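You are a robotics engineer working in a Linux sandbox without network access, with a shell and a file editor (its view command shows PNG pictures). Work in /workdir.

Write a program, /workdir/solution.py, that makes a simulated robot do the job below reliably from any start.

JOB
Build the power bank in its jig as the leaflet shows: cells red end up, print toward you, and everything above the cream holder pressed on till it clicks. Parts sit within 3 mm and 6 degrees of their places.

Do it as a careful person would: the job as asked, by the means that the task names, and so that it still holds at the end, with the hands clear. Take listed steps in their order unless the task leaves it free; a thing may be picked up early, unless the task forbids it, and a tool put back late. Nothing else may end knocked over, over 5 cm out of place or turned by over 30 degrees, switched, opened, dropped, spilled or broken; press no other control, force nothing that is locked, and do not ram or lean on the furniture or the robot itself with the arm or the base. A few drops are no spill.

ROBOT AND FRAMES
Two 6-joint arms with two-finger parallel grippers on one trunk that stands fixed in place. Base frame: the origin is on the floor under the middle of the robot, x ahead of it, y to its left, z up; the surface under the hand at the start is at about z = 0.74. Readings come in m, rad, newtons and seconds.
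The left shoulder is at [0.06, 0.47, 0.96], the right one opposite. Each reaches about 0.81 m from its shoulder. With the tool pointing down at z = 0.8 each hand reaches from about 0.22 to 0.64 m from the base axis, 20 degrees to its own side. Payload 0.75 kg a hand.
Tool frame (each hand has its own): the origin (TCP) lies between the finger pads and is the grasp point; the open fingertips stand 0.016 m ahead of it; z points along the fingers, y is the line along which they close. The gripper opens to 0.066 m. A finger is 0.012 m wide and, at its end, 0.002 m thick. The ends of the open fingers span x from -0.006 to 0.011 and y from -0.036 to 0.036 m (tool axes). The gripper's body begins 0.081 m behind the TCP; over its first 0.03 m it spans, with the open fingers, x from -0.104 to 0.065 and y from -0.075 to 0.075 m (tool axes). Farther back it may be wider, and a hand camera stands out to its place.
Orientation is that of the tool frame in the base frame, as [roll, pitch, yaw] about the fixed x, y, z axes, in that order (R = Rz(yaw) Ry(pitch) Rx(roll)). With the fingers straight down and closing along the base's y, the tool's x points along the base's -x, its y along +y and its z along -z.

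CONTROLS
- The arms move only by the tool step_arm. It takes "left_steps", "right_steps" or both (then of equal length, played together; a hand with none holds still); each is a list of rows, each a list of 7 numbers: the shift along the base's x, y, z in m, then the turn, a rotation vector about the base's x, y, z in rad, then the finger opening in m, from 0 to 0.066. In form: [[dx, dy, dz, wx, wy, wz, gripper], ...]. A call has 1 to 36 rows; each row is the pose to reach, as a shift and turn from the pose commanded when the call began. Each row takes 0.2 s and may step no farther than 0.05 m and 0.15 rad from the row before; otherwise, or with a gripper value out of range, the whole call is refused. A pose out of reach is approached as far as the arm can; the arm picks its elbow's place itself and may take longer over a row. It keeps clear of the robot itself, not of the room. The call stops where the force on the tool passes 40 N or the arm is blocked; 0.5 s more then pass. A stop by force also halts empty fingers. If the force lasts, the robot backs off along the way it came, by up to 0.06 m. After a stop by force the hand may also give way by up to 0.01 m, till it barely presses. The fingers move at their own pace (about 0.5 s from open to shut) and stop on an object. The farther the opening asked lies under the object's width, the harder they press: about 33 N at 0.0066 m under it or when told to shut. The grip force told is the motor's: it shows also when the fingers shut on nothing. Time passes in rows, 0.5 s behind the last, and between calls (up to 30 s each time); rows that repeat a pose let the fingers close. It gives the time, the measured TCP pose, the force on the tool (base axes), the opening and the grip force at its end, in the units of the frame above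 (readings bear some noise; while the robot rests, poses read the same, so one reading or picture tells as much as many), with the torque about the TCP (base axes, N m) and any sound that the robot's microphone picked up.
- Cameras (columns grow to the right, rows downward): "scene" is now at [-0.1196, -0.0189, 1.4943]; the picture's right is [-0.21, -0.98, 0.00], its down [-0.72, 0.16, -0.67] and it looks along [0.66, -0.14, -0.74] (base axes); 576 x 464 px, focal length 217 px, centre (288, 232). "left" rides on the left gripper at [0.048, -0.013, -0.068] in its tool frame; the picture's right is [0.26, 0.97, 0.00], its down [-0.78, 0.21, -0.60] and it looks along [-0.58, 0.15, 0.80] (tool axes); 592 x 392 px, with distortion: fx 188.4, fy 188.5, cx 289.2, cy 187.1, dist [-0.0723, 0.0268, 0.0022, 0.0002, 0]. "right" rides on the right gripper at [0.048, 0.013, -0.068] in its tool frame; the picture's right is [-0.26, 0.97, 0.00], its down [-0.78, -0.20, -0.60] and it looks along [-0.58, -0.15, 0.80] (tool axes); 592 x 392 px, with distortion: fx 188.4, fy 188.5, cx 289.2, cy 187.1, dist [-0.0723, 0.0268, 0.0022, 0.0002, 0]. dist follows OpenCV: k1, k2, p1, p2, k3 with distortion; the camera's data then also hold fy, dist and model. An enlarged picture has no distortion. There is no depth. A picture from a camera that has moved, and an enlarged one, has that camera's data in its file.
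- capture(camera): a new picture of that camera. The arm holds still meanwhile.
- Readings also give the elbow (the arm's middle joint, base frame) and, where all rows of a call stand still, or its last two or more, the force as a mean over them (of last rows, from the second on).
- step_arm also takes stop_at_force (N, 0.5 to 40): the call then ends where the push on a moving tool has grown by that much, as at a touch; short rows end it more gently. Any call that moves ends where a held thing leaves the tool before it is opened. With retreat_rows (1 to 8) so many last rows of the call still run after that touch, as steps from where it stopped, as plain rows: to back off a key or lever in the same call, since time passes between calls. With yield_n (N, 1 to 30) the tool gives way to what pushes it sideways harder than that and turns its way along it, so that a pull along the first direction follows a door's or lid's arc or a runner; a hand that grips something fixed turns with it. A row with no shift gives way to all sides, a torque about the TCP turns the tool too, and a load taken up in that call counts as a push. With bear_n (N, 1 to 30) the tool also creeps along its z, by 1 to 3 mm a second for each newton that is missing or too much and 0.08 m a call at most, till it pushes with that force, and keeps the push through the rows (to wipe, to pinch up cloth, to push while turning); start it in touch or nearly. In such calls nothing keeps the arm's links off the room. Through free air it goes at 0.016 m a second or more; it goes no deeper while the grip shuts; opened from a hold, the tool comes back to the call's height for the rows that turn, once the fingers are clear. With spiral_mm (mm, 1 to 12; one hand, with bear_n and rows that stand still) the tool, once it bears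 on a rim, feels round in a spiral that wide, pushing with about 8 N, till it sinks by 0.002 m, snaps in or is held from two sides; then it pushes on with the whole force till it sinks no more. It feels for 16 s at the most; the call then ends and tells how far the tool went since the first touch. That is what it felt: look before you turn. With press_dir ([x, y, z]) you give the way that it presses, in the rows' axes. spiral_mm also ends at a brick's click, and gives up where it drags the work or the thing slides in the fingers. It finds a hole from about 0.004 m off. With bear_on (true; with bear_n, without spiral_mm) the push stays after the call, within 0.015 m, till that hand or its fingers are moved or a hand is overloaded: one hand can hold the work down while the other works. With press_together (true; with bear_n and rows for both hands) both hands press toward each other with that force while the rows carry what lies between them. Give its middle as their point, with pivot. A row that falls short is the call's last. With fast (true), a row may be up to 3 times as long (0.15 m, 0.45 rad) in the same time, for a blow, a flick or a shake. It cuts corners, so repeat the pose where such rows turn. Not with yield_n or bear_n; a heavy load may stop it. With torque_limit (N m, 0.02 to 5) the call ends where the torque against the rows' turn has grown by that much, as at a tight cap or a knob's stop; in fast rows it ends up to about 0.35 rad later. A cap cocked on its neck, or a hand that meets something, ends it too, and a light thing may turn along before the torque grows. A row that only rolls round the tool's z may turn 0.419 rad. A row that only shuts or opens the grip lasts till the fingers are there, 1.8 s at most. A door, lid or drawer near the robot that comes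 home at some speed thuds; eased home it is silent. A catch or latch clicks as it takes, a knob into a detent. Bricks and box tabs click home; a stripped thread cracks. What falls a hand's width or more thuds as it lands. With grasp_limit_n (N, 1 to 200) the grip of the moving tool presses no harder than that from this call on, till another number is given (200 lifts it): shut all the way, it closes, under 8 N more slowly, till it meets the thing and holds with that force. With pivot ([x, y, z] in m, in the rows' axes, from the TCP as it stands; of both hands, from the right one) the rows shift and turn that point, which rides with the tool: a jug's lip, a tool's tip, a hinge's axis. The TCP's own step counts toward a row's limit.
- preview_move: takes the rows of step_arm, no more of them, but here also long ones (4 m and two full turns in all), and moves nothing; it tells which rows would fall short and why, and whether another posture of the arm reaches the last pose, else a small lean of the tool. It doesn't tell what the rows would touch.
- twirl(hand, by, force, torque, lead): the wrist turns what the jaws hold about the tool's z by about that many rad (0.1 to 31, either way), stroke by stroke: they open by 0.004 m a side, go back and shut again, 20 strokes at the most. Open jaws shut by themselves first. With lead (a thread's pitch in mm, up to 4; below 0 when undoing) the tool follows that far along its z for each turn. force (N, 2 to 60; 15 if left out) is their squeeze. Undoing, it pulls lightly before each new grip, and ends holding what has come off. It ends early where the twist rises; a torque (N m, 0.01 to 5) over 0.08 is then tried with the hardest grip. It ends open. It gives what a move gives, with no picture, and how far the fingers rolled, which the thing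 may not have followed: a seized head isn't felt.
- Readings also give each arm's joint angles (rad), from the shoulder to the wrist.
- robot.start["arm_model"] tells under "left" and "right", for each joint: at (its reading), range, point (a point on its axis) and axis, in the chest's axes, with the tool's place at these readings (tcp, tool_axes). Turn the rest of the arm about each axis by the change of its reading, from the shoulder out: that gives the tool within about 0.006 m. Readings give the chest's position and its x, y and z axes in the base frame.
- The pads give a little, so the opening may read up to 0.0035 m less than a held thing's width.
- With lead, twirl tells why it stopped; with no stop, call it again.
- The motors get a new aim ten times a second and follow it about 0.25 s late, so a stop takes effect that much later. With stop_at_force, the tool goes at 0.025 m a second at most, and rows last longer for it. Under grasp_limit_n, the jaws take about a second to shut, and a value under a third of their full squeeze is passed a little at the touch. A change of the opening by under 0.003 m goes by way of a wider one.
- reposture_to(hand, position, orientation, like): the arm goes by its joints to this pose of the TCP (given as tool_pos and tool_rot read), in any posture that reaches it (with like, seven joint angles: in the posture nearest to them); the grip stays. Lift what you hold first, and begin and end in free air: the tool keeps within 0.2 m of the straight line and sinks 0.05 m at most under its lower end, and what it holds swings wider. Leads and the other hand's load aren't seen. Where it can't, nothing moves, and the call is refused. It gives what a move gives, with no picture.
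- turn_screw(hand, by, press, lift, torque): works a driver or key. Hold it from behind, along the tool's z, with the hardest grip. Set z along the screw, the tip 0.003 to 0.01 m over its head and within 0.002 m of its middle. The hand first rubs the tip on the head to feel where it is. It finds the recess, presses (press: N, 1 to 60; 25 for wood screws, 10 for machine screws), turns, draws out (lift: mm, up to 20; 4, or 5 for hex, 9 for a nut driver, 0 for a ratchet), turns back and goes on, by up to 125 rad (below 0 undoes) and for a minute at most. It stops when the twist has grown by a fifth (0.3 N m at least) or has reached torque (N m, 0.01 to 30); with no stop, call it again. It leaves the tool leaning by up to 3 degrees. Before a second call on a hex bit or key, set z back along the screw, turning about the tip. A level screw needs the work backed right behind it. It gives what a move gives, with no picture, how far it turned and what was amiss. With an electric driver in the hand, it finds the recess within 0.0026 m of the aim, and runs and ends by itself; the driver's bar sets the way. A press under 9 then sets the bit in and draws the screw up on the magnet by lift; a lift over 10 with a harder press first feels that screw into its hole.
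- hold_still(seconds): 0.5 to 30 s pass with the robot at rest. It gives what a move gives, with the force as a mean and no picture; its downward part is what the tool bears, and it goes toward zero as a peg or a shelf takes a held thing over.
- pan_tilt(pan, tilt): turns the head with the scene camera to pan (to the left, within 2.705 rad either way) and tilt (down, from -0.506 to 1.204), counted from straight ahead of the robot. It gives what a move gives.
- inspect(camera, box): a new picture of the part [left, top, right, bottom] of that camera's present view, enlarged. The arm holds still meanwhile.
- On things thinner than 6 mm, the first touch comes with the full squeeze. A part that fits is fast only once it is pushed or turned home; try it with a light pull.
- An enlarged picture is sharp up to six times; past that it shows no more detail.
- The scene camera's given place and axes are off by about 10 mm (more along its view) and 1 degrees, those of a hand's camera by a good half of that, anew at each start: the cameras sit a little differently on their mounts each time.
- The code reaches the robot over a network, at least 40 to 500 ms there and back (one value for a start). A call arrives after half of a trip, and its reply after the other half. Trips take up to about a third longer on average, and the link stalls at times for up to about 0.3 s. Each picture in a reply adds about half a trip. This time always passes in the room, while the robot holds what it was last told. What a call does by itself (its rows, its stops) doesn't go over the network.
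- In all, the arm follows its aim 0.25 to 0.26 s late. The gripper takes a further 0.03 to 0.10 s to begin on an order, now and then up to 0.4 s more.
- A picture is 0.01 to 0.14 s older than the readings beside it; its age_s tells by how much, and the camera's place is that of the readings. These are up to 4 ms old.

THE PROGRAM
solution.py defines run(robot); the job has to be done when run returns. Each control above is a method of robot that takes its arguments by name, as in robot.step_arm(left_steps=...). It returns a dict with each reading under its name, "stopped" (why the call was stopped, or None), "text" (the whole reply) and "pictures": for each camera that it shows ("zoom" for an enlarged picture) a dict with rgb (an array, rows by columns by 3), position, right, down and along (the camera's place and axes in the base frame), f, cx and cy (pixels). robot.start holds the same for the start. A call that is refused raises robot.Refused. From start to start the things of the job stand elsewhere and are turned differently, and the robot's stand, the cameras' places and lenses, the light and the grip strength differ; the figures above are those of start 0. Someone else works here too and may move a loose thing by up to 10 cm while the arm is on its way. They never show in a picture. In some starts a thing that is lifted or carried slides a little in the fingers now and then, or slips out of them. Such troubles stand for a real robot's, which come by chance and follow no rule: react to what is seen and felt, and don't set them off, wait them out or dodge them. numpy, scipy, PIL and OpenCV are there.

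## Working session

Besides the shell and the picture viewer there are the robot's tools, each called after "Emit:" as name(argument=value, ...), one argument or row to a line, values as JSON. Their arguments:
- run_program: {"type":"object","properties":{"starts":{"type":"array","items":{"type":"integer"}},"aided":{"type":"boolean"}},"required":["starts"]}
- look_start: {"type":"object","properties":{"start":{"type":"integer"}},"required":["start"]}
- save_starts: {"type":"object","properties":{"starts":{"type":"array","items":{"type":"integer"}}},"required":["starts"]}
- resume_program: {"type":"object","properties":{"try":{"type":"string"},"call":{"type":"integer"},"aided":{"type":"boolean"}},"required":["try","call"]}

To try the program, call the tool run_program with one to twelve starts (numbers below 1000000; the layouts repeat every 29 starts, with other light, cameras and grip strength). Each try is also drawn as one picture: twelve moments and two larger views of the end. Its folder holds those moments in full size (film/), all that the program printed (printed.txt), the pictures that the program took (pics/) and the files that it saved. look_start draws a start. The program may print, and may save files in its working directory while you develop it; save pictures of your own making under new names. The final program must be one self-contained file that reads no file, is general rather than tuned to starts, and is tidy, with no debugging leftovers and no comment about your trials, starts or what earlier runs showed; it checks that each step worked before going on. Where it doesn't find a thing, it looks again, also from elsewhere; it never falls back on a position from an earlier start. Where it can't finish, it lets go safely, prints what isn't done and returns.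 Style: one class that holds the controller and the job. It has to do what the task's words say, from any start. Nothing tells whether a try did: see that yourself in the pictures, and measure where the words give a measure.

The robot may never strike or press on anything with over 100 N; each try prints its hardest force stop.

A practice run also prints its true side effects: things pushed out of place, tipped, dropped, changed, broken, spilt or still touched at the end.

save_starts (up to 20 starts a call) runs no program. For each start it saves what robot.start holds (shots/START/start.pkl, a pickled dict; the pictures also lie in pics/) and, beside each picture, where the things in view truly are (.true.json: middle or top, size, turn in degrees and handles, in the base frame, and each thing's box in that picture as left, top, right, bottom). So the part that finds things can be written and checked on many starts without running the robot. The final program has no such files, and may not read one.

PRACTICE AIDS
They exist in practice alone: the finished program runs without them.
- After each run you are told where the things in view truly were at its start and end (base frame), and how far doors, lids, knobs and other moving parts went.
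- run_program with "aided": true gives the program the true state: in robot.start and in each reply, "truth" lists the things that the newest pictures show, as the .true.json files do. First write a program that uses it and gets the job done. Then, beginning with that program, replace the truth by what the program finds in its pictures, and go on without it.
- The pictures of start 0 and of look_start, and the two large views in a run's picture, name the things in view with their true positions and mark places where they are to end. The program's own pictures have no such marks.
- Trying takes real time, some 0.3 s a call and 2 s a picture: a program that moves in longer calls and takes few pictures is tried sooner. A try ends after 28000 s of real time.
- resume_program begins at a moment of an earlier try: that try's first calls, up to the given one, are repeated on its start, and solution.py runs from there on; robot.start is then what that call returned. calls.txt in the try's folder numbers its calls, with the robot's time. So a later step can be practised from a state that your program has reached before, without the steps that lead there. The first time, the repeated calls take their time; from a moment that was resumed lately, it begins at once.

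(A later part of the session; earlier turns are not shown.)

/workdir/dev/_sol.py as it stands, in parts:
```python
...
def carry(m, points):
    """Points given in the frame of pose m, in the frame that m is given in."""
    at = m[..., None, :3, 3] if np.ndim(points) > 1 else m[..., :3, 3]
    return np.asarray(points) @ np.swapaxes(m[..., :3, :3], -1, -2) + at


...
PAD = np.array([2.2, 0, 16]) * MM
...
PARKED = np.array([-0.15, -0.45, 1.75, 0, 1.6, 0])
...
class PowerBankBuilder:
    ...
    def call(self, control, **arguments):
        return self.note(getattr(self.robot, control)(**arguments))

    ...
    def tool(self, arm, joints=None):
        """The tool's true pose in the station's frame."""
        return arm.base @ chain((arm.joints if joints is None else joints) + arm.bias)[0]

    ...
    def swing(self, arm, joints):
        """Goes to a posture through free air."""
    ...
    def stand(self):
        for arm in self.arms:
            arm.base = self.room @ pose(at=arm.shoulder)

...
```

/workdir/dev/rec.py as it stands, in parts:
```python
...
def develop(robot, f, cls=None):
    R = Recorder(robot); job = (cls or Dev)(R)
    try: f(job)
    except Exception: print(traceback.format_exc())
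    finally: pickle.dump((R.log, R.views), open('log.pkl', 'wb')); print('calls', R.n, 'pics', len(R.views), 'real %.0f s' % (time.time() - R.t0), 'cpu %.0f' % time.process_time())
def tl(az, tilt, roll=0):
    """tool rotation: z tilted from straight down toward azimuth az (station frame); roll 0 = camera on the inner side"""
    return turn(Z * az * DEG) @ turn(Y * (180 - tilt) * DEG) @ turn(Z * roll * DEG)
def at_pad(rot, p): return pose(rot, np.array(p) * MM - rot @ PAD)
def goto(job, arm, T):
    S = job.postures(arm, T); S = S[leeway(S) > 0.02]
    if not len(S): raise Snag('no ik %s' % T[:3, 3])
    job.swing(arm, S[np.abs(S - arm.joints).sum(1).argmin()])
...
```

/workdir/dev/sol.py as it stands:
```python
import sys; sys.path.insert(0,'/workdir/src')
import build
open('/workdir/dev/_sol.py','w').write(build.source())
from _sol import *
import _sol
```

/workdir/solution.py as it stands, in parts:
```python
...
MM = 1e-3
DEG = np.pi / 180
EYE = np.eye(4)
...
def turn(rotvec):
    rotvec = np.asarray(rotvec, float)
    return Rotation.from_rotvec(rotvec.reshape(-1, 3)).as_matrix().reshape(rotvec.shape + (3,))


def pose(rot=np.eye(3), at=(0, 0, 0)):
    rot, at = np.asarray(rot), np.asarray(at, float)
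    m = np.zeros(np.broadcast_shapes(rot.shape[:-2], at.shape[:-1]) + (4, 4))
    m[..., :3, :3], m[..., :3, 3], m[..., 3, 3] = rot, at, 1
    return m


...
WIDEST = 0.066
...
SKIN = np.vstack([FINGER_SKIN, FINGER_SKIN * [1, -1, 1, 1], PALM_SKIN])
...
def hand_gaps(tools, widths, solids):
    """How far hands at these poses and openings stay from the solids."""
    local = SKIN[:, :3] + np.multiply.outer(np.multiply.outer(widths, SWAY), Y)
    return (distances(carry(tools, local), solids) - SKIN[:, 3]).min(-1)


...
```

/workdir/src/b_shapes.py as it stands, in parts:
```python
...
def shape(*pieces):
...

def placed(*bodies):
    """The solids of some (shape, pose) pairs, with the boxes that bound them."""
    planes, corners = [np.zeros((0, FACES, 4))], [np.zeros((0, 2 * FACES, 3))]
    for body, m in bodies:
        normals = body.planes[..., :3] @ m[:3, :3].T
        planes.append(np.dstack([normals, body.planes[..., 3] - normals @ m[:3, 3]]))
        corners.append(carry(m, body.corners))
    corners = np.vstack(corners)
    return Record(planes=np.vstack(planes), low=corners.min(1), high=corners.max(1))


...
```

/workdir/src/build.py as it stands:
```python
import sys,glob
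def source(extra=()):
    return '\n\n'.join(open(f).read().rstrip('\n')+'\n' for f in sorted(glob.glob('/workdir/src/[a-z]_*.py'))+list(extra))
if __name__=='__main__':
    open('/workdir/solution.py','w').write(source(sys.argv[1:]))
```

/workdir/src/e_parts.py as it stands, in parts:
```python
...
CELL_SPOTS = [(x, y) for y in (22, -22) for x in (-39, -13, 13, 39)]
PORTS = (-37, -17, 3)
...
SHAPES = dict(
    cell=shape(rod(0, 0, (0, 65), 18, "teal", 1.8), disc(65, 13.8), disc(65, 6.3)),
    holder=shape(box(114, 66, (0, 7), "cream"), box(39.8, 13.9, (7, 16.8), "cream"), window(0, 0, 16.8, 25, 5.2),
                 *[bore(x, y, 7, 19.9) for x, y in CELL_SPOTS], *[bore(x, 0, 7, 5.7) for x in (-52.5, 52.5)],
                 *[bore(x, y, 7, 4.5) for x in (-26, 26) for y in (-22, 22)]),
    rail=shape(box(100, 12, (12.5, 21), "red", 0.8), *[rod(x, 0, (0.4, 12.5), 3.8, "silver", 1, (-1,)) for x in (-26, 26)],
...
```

```bash
cd /workdir/dev; cat > x3.py <<'E'
def exp(job):
    job.stand(); R, L = job.arms
    job.swing(L, PARKED); T = at_pad(tl(100, 52, 0), (0, 0, 130)); goto(job, R, T); job.call('hold_still', seconds=1)
    I = np.eye(6); a0 = R.aim.copy(); q0 = R.joints.copy(); p0 = carry(job.tool(R), PAD)
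    out = open('ramp.txt', 'w'); print(q0, file=out)
    def rd(tag, r):
        print('%-3s' % tag, 'q', ((R.joints - q0) * 1e3).round().astype(int), 'p', ((carry(job.tool(R), PAD) - p0) * 1e3).round(1), file=out)
    def rows(d, n=3): return job.call('step_arm', right_steps=[list(np.array(d) * min(k + 1, n) / n) + [.066] for k in range(n + 1)])
    for k in range(10): rd('z', rows([0, 0, (-1) ** k * .02, 0, 0, 0]))
    for k in range(8): rd('y', rows([0, (-1) ** k * .006, 0, 0, 0, 0]))
    for k in range(8): rd('x', rows([(-1) ** k * -.006, 0, 0, 0, 0, 0]))
    for k in range(12): rd('zr', rows([0, 0, (-1) ** k * .02, 0, (-1) ** k * .03, 0]))
    for k in range(12):
        rows([0, 0, .02, 0.01, .03, 0]); rows([0, 0, 0, -.01, -.03, 0]); rd('rz', rows([0, 0, -.02, 0, 0, 0]))
    out.close()
def run(robot): develop(robot, exp)
E
cd ../src; python3 build.py ../dev/rec.py ../dev/x3.py
```

```text
(no output)
```

Emit:
run_program(
  starts=[0],
)

```text
start 0: the program ran to its end; ended at 106 s after 77 calls; force stops 0; side effects: none; picture: runs/014_start0/film.png
truly, at the start (base frame, m): teal battery cell middle [0.448, 0.295, 0.78], turned 90.0 degrees; teal battery cell middle [0.448, 0.243, 0.78], turned 130.0 degrees; teal battery cell middle [0.448, 0.191, 0.78], turned 170.0 degrees; teal battery cell middle [0.374, 0.163, 0.772], turned 9.0 degrees; teal battery cell middle [0.546, 0.315, 0.78], turned -15.0 degrees; teal battery cell middle [0.513, 0.243, 0.78], turned -70.0 degrees; teal battery cell middle [0.513, 0.191, 0.78], turned -30.0 degrees; teal battery cell middle [0.513, 0.139, 0.78], turned 10.0 degrees; cream cell holder middle [0.653, 0.305, 0.762], turned 123.0 degrees; red contact rail middle [0.599, 0.088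, 0.76], turned -146.0 degrees; red contact rail middle [0.41, 0.046, 0.754], turned 97.0 degrees; green charge board middle [0.5, 0.022, 0.76], turned -90.0 degrees; white charge display middle [0.501, -0.138, 0.756], turned 88.0 degrees; grey case shell middle [0.594, -0.244, 0.792], turned 44.0 degrees; black case lid middle [0.376, -0.318, 0.755], turned 83.0 degrees; orange button cap middle [0.453, -0.2, 0.755], turned -141.0 degrees
truly, at the end (base frame, m): teal battery cell middle [0.448, 0.295, 0.78], turned 90.0 degrees; teal battery cell middle [0.448, 0.243, 0.78], turned 130.0 degrees; teal battery cell middle [0.448, 0.191, 0.78], turned 170.0 degrees; teal battery cell middle [0.374, 0.163, 0.772], turned 9.0 degrees; teal battery cell middle [0.546, 0.315, 0.78], turned -15.0 degrees; teal battery cell middle [0.513, 0.243, 0.78], turned -70.0 degrees; teal battery cell middle [0.513, 0.191, 0.78], turned -30.0 degrees; teal battery cell middle [0.513, 0.139, 0.78], turned 10.0 degrees; cream cell holder middle [0.653, 0.305, 0.762], turned 123.0 degrees; red contact rail middle [0.599, 0.088, 0.76], turned -146.0 degrees; red contact rail middle [0.41, 0.046, 0.754], turned 97.0 degrees; green charge board middle [0.5, 0.022, 0.76], turned -90.0 degrees; white charge display middle [0.501, -0.138, 0.756], turned 88.0 degrees; grey case shell middle [0.594, -0.244, 0.792], turned 44.0 degrees; black case lid middle [0.376, -0.318, 0.755], turned 83.0 degrees; orange button cap middle [0.453, -0.2, 0.755], turned -141.0 degrees
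calls 77 pics 0 real 126 s cpu 1
```

```bash
cd /workdir; cat runs/014_start0/ramp.txt | sed 's/  */ /g'
```

```text
[ 0.759 0.84 1.071 -0.881 0.601 1.169]
z q [ 0 0 -13 47 29 -54] p [ 2. -2.3 -0.7]
z q [ 0 2 -6 1 -2 -7] p [-1.1 0.9 1. ]
z q [ 0 2 -13 47 29 -52] p [ 2.4 -2.1 -2. ]
z q [ 0 2 2 -2 -1 0] p [ 0.5 -0.3 -2. ]
z q [ 0 1 -7 45 27 -50] p [ 2.9 -2.9 -3.7]
z q [-1 1 -3 0 1 -3] p [0.1 0.7 0.2]
z q [ 0 2 -15 50 31 -57] p [ 2.3 -2.1 -1.4]
z q [-1 1 -3 0 1 -1] p [0.2 0.8 0.4]
z q [ -1 1 -10 47 27 -52] p [ 2.6 -2.3 -2.3]
z q [-1 1 1 -2 -2 -1] p [ 0.4 0.3 -1. ]
y q [ -1 17 -22 10 11 -7] p [-0.2 2.2 -4. ]
y q [-1 17 -1 0 -1 -1] p [ 1.2 -0.6 -11.5]
y q [ -1 18 -22 8 12 -3] p [ 0.1 2.1 -4.6]
y q [ 0 18 -9 1 3 -3] p [ 0.3 0.4 -8.7]
y q [ 0 17 -17 5 12 -3] p [ 0.5 1.4 -5.9]
y q [ 0 18 -5 0 0 -3] p [ 0.5 -0.1 -10.3]
y q [ 1 18 -16 5 12 -3] p [ 0.2 0.9 -6.6]
y q [ 0 18 -4 1 1 -3] p [ 0.3 -0.6 -10.6]
x q [ 1 14 30 -23 -4 28] p [ 5.3 -4.4 -19.4]
x q [ 0 14 11 -4 -3 7] p [ 1.9 -2.6 -13.5]
x q [ 0 14 29 -23 -5 28] p [ 5.2 -4.3 -19.2]
x q [ 1 13 14 -6 -2 11] p [ 2.1 -3.2 -13.9]
x q [ 1 13 32 -25 -5 30] p [ 5.3 -4.7 -19.3]
x q [ 1 12 9 -4 -3 9] p [ 1.4 -2.3 -11.8]
x q [ 1 12 29 -23 -4 28] p [ 4.8 -4.3 -17.8]
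x q [ 1 11 11 -4 -1 9] p [ 1.9 -2.5 -11.9]
zr q [ -1 4 -20 99 38 -97] p [ 1.2 -5.3 -5.7]
zr q [ -1 4 10 -2 -12 2] p [ 0.1 -1.1 -6. ]
zr q [ -3 3 -20 106 35 -103] p [ 1.5 -5. -5.6]
zr q [ -3 5 5 -11 -8 9] p [ 1.7 1.1 -4. ]
zr q [ -4 3 -33 117 47 -113] p [ 1.5 -3.9 -1.9]
zr q [-3 4 -1 3 -3 -7] p [ 1.4 1.1 -2.6]
zr q [ -4 3 -22 104 36 -99] p [ 1.8 -4.3 -4.6]
zr q [-4 3 -3 5 0 -7] p [ 1.6 1.5 -1.4]
zr q [ -4 3 -33 111 48 -110] p [ 2. -3.4 -1.2]
zr q [-4 3 -2 7 -4 -8] p [ 1. 1.3 -1.7]
zr q [ -4 3 -33 117 47 -115] p [ 1.5 -3.7 -1.6]
zr q [ -4 3 -4 12 1 -10] p [ 1.3 1. -1.4]
rz q [-4 2 -5 3 0 -5] p [1.6 2.2 0.6]
rz q [-4 1 2 -2 -2 0] p [ 2.3 1.3 -1.5]
rz q [-4 0 2 -7 -2 7] p [ 2.5 2. -0.1]
rz q [-4 -1 2 0 -6 0] p [1.4 1.7 0.3]
rz q [-5 -1 6 -7 -7 11] p [ 2.5 1.7 -0.6]
rz q [-4 1 -1 -7 -2 6] p [2.1 2.3 0.4]
rz q [-5 0 5 -9 -9 7] p [ 2. 1.8 -1. ]
rz q [-5 -1 1 1 -6 0] p [1.7 1.9 0.7]
rz q [ -4 -2 7 -11 -9 11] p [ 2. 1.7 -0.3]
rz q [-5 0 -3 3 -2 -5] p [1.6 2.1 1.2]
rz q [-5 1 -3 0 -4 -5] p [1.3 2.6 1.2]
rz q [-5 1 2 0 -5 -3] p [ 2.2 1.7 -0.9]
```

```bash
cd /workdir
cat > src/build.py <<'E'
import sys,glob
def source(extra=()):
    out=''
    for f in sorted(glob.glob('/workdir/src/[a-z]_*.py'))+list(extra):
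        t=open(f).read().rstrip('\n')+'\n'
        out+=('' if not out else '\n' if t.startswith('    ') else '\n\n')+t
    return out
if __name__=='__main__':
    open('/workdir/solution.py','w').write(source(sys.argv[1:]))
E
python3 - <<'E'
import re
p='/workdir/src/b_shapes.py'; s=open(p).read()
s=s.replace('''def placed(*bodies):''','''def joined(*bodies):
    """One shape out of some (shape, pose) pairs."""
    edges, solids = [], []
    for body, m in bodies:
        rows = body.edges.copy()
        rows[:, :12] = (rows[:, :12].reshape(-1, 3) @ m[:3, :3].T).reshape(-1, 12)
        rows[:, :3] += m[:3, 3]
        edges.append(rows)
        solids += [Record(corners=carry(m, s.corners), planes=planes, colour=s.colour, inset=s.inset)
                   for s, planes in zip(body.solids, placed((body, m)).planes)]
    return shape(edges, solids)


def placed(*bodies):''')
open(p,'w').write(s)
p='/workdir/src/e_parts.py'; s=open(p).read()
s+='''

ROUND = pose(turn(np.outer(np.arange(0, 360, 15) * DEG, Z)))
UPRIGHT, ON_FRONT, ON_BACK, ON_TOP = pose(turn(np.outer(np.array([0, 90, -90, 180]) * DEG, X)))
ON_LEFT, ON_RIGHT = pose(turn(np.outer(np.array([-90, 90]) * DEG, Y)))
SPARES = np.array([2.2, 4, 7]) * MM
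RUN_IN = 40 * MM


def pinch(at, axis, width, bite=2, cost=0.0, skews=(0,), angles=range(0, 360, 15)):
    """Grasps, from all sides, that close along an axis on a point; the tips pass it by bite."""
    rows = []
    for angle in angles:
        z = turn(axis * angle * DEG) @ (X if axis is Z else -Z)
        for y in (axis, -axis):
            for skew in skews:
                rot = np.column_stack([np.cross(y, z), y, z]) @ turn(X * skew * DEG)
                rows.append((pose(rot, np.array(at) * MM + rot @ (bite * MM * Z - PAD)), width * MM, cost + 0.1 * abs(skew)))
    return rows


def part(name, seats, entry, release, turns, rests, *pinches):
    """What there is to know of a kind of part; its mating begins entry mm over the seat, and from release mm it may be let go."""
    body = SHAPES[name]
    grasps, widths, costs = map(np.array, zip(*[row for rows in pinches for row in rows]))
    own = placed((body, EYE))
    free = hand_gaps(grasps, widths, own) > -1.2 * MM
    grasps, widths, costs = grasps[free], widths[free], costs[free]
    room = [np.min([hand_gaps(grasps @ pose(at=-back * Z), np.minimum(widths + 2 * spare, WIDEST), own) for back in (0, 0.008, 0.02)], 0) for spare in SPARES]
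    return Record(name=name, shape=body, seats=pose(at=np.array(seats) * MM), entry=entry * MM, release=release * MM, turns=turns, rests=rests,
                  grasps=grasps, widths=widths, costs=costs, room=np.array(room), points=np.vstack([s.corners for s in body.solids] + [body.edges[::4, :3]]),
                  middle=(own.low.min(0) + own.high.max(0)) / 2, size=own.high.max(0) - own.low.min(0))


HALF = range(0, 181, 15)
CELL = part("cell", [(x, y, 4) for x, y in CELL_SPOTS], 18, 8, ROUND, [UPRIGHT],
            pinch((0, 0, 57), X, 18, 3, angles=HALF), pinch((0, 0, 36), X, 18, 4, angles=HALF), pinch((0, 0, 14), X, 18, 4, angles=HALF))
HOLDER = part("holder", [(0, 0, 56)], 13, 5, ROUND[::12], [UPRIGHT],
              pinch((0, 0, 13.5), X, 39.8, 1), *[pinch((x, 0, 13.5), Y, 13.9, 1, cost=0.02 * x) for x in (0, 13)])
RAIL = part("rail", [(0, y, 56.8) for y in (22, -22)], 5.8, 3, ROUND[::12], [ON_FRONT, ON_TOP],
            pinch((44, 0, 18), Y, 12, cost=1, skews=(0, -5, 5)), *[pinch((x, 0, 17.5), Y, 12, cost=0.015 * x) for x in (0, 26)],
            *[pinch((x, 0, 16.7), Z, 8.8, cost=0.015 * x) for x in (0, 13, 41)])
BOARD = part("board", [(0, 0, 65.7)], 7, 3, ROUND[:1], [],
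             pinch((-17, 0, 19), X, 54.4, 1), *[pinch((x, 0, 17.5), Y, 7, cost=0.015 * abs(x)) for x in PORTS],
             *[pinch((x, 0, 7.85), Y, 27, 4, cost=1) for x in (-30, 30)], *[pinch((x, y, 7.85), Z, 1.5, 1, cost=1.5) for x in (-30, 30) for y in (-9, 9)])
DISPLAY = part("display", [(24, 0, 75.4)], 6, 3, ROUND[:1], [ON_FRONT, ON_BACK, ON_TOP, ON_LEFT, ON_RIGHT],
               pinch((0, 0, 12), X, 20, 0), pinch((0, 0, 12), Y, 18, 0), pinch((0, 0, 2.5), Y, 4, cost=1), *[pinch((0, y, 10.7), Z, 9.5, 0, cost=1) for y in (-6, 6)])
SHELL = part("shell", [(0, 0, 3.6)], 60, 8, ROUND[:1], [UPRIGHT],
             *[pinch((x, y, 79), X, 2.6, cost=0.03 * abs(y)) for x in (-60.7, 60.7) for y in (-18, 0, 18)],
             *[pinch((x, y, 79), Y, 2.6, cost=0.03 * abs(x)) for x in (-30, 0, 30) for y in (-36.7, 36.7)])
LID = part("lid", [(0, 0, 86.6)], 5, 3, ROUND[:1], [UPRIGHT],
           pinch((0, 19.2, 16), X, 55, 1), *[pinch((x, 19.2, 16), Y, 11, cost=0.02 * abs(x)) for x in (-18, 0, 18)])
BUTTON = part("button", [(41.8, 0, 82.4)], 12, 8, ROUND, [UPRIGHT, ON_TOP],
              pinch((0, 0, 10), X, 10, angles=HALF), pinch((0, 0, 5), X, 10, angles=HALF), pinch((0, 0, 7), Z, 14, 1, cost=1, angles=(0,)))
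PLUG = part("plug", [(x, 0, 83.6) for x in PORTS], 5, 3, ROUND[::12], [ON_FRONT, ON_TOP],
            pinch((0, 0, 16.5), X, 16, 1), pinch((0, 0, 16), Y, 9, 1), pinch((0, 0, 4), Y, 4.7, 1, cost=1), pinch((0, 0, 10), Z, 19.7, 1, cost=1))
PARTS = (CELL, HOLDER, RAIL, BOARD, DISPLAY, SHELL, LID, BUTTON, PLUG)
'''
open(p,'w').write(s)
E
cd dev; export OMP_NUM_THREADS=1; time python3 -c "
from sol import *
print(len(SKIN))
for p in PARTS: print(p.name,len(p.grasps),len(p.turns),(p.room>0.001).mean(1).round(2),len(p.points))
"; ls ../runs/010_start0/*.pkl; python3 -c "
import json;print(open('/workdir/shots/0/pics/000_scene.true.json').read()[:900])"; ls ../shots/0 ../shots/0/pics
```

```text
515
cell 78 24 [1. 1. 1.] 46
holder 57 2 [1. 1. 1.] 149
rail 354 2 [0.84 0.84 0.84] 119
board 313 1 [0.68 0.68 0.68] 239
display 150 1 [0.79 0.79 0.95] 64
shell 196 1 [0.8 0.8 0.8] 180
lid 77 1 [0.97 0.97 0.97] 160
button 54 24 [1. 1. 1.] 31
plug 170 2 [0.98 1.   1.  ] 52
../runs/010_start0/log.pkl
../runs/010_start0/state_0046.pkl
{"time_s": 0.0, "things": [{"name": "teal battery cell", "centre": [0.448, 0.295, 0.78], "size": [0.018, 0.018, 0.065], "yaw": 90.0, "tilt": 0, "foot_top_z": [0.748, 0.813], "box": [171, 258, 180, 269]}, {"name": "teal battery cell", "centre": [0.448, 0.243, 0.78], "size": [0.018, 0.018, 0.065], "yaw": 130.0, "tilt": 0, "foot_top_z": [0.748, 0.813], "box": [185, 256, 194, 267]}, {"name": "teal battery cell", "centre": [0.448, 0.191, 0.78], "size": [0.018, 0.018, 0.065], "yaw": 170.0, "tilt": 0, "foot_top_z": [0.748, 0.813], "box": [199, 254, 207, 265]}, {"name": "teal battery cell", "centre": [0.374, 0.163, 0.772], "size": [0.018, 0.018, 0.065], "yaw": 9.0, "tilt": 0, "foot_top_z": [0.74, 0.805], "box": [206, 269, 215, 282]}, {"name": "teal battery cell", "centre":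 [0.546, 0.315, 0.78], "size": [0.018, 0.018, 0.065], "yaw": -15.0, "tilt": 0, "foot_top_z": [0.748, 0.813], "box": [169, 240
../shots/0:
pics
start.pkl

../shots/0/pics:
000_left.json
000_left.png
000_left.true.json
000_right.json
000_right.png
000_right.true.json
000_scene.json
000_scene.png
000_scene.true.json
real	0m1.171s
user	0m0.919s
sys	0m0.160s
```

View /workdir/start0/pics/000_scene.png

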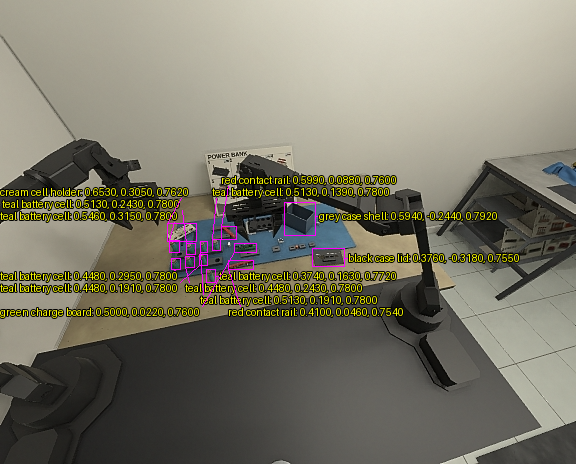

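```bash
cd /workdir; ls runs/010_start0/ | head -40; ls runs/003_start0/pics | head -40; python3 -c "
import json
for t in json.load(open('/workdir/shots/0/pics/000_scene.true.json'))['things']: print(t['name'],t['centre'],t['size'],t['yaw'],t['tilt'],t['foot_top_z'])"
```

```text
calls.txt
film
film.png
log.pkl
pics
printed.txt
solution.py
state_0046.pkl
v0003.png
v0004.png
v0006.png
v0008.png
v0010.png
v0012.png
v0014.png
v0016.png
v0018.png
v0020.png
v0022.png
v0024.png
v0027.png
v0029.png
v0031.png
v0033.png
v0035.png
v0037.png
v0039.png
v0041.png
v0043.png
v0045.png
000_left.json
000_left.png
000_right.json
000_right.png
000_scene.json
000_scene.png
003_scene.json
003_scene.png
004_zoom.json
004_zoom.png
005_zoom.json
005_zoom.png
006_zoom.json
006_zoom.png
007_zoom.json
007_zoom.png
008_zoom.json
008_zoom.png
009_zoom.json
009_zoom.png
010_zoom.json
010_zoom.png
011_zoom.json
011_zoom.png
teal battery cell [0.448, 0.295, 0.78] [0.018, 0.018, 0.065] 90.0 0 [0.748, 0.813]
teal battery cell [0.448, 0.243, 0.78] [0.018, 0.018, 0.065] 130.0 0 [0.748, 0.813]
teal battery cell [0.448, 0.191, 0.78] [0.018, 0.018, 0.065] 170.0 0 [0.748, 0.813]
teal battery cell [0.374, 0.163, 0.772] [0.018, 0.018, 0.065] 9.0 0 [0.74, 0.805]
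teal battery cell [0.546, 0.315, 0.78] [0.018, 0.018, 0.065] -15.0 0 [0.748, 0.813]
teal battery cell [0.513, 0.243, 0.78] [0.018, 0.018, 0.065] -70.0 0 [0.748, 0.813]
teal battery cell [0.513, 0.191, 0.78] [0.018, 0.018, 0.065] -30.0 0 [0.748, 0.813]
teal battery cell [0.513, 0.139, 0.78] [0.018, 0.018, 0.065] 10.0 0 [0.748, 0.813]
cream cell holder [0.653, 0.305, 0.762] [0.114, 0.066, 0.017] 123.0 9 [0.748, 0.775]
red contact rail [0.599, 0.088, 0.76] [0.1, 0.012, 0.021] -146.0 0 [0.75, 0.771]
red contact rail [0.41, 0.046, 0.754] [0.1, 0.012, 0.021] 97.0 90 [0.748, 0.76]
green charge board [0.5, 0.022, 0.76] [0.096, 0.027, 0.025] -90.0 0 [0.748, 0.773]
white charge display [0.501, -0.138, 0.756] [0.02, 0.018, 0.016] 88.0 0 [0.748, 0.763]
grey case shell [0.594, -0.244, 0.792] [0.124, 0.076, 0.088] 44.0 0 [0.748, 0.836]
black case lid [0.376, -0.318, 0.755] [0.124, 0.076, 0.022] 83.0 6 [0.739, 0.771]
orange button cap [0.453, -0.2, 0.755] [0.01, 0.01, 0.014] -141.0 0 [0.748, 0.762]
```

View /workdir/runs/010_start0/v0004.png

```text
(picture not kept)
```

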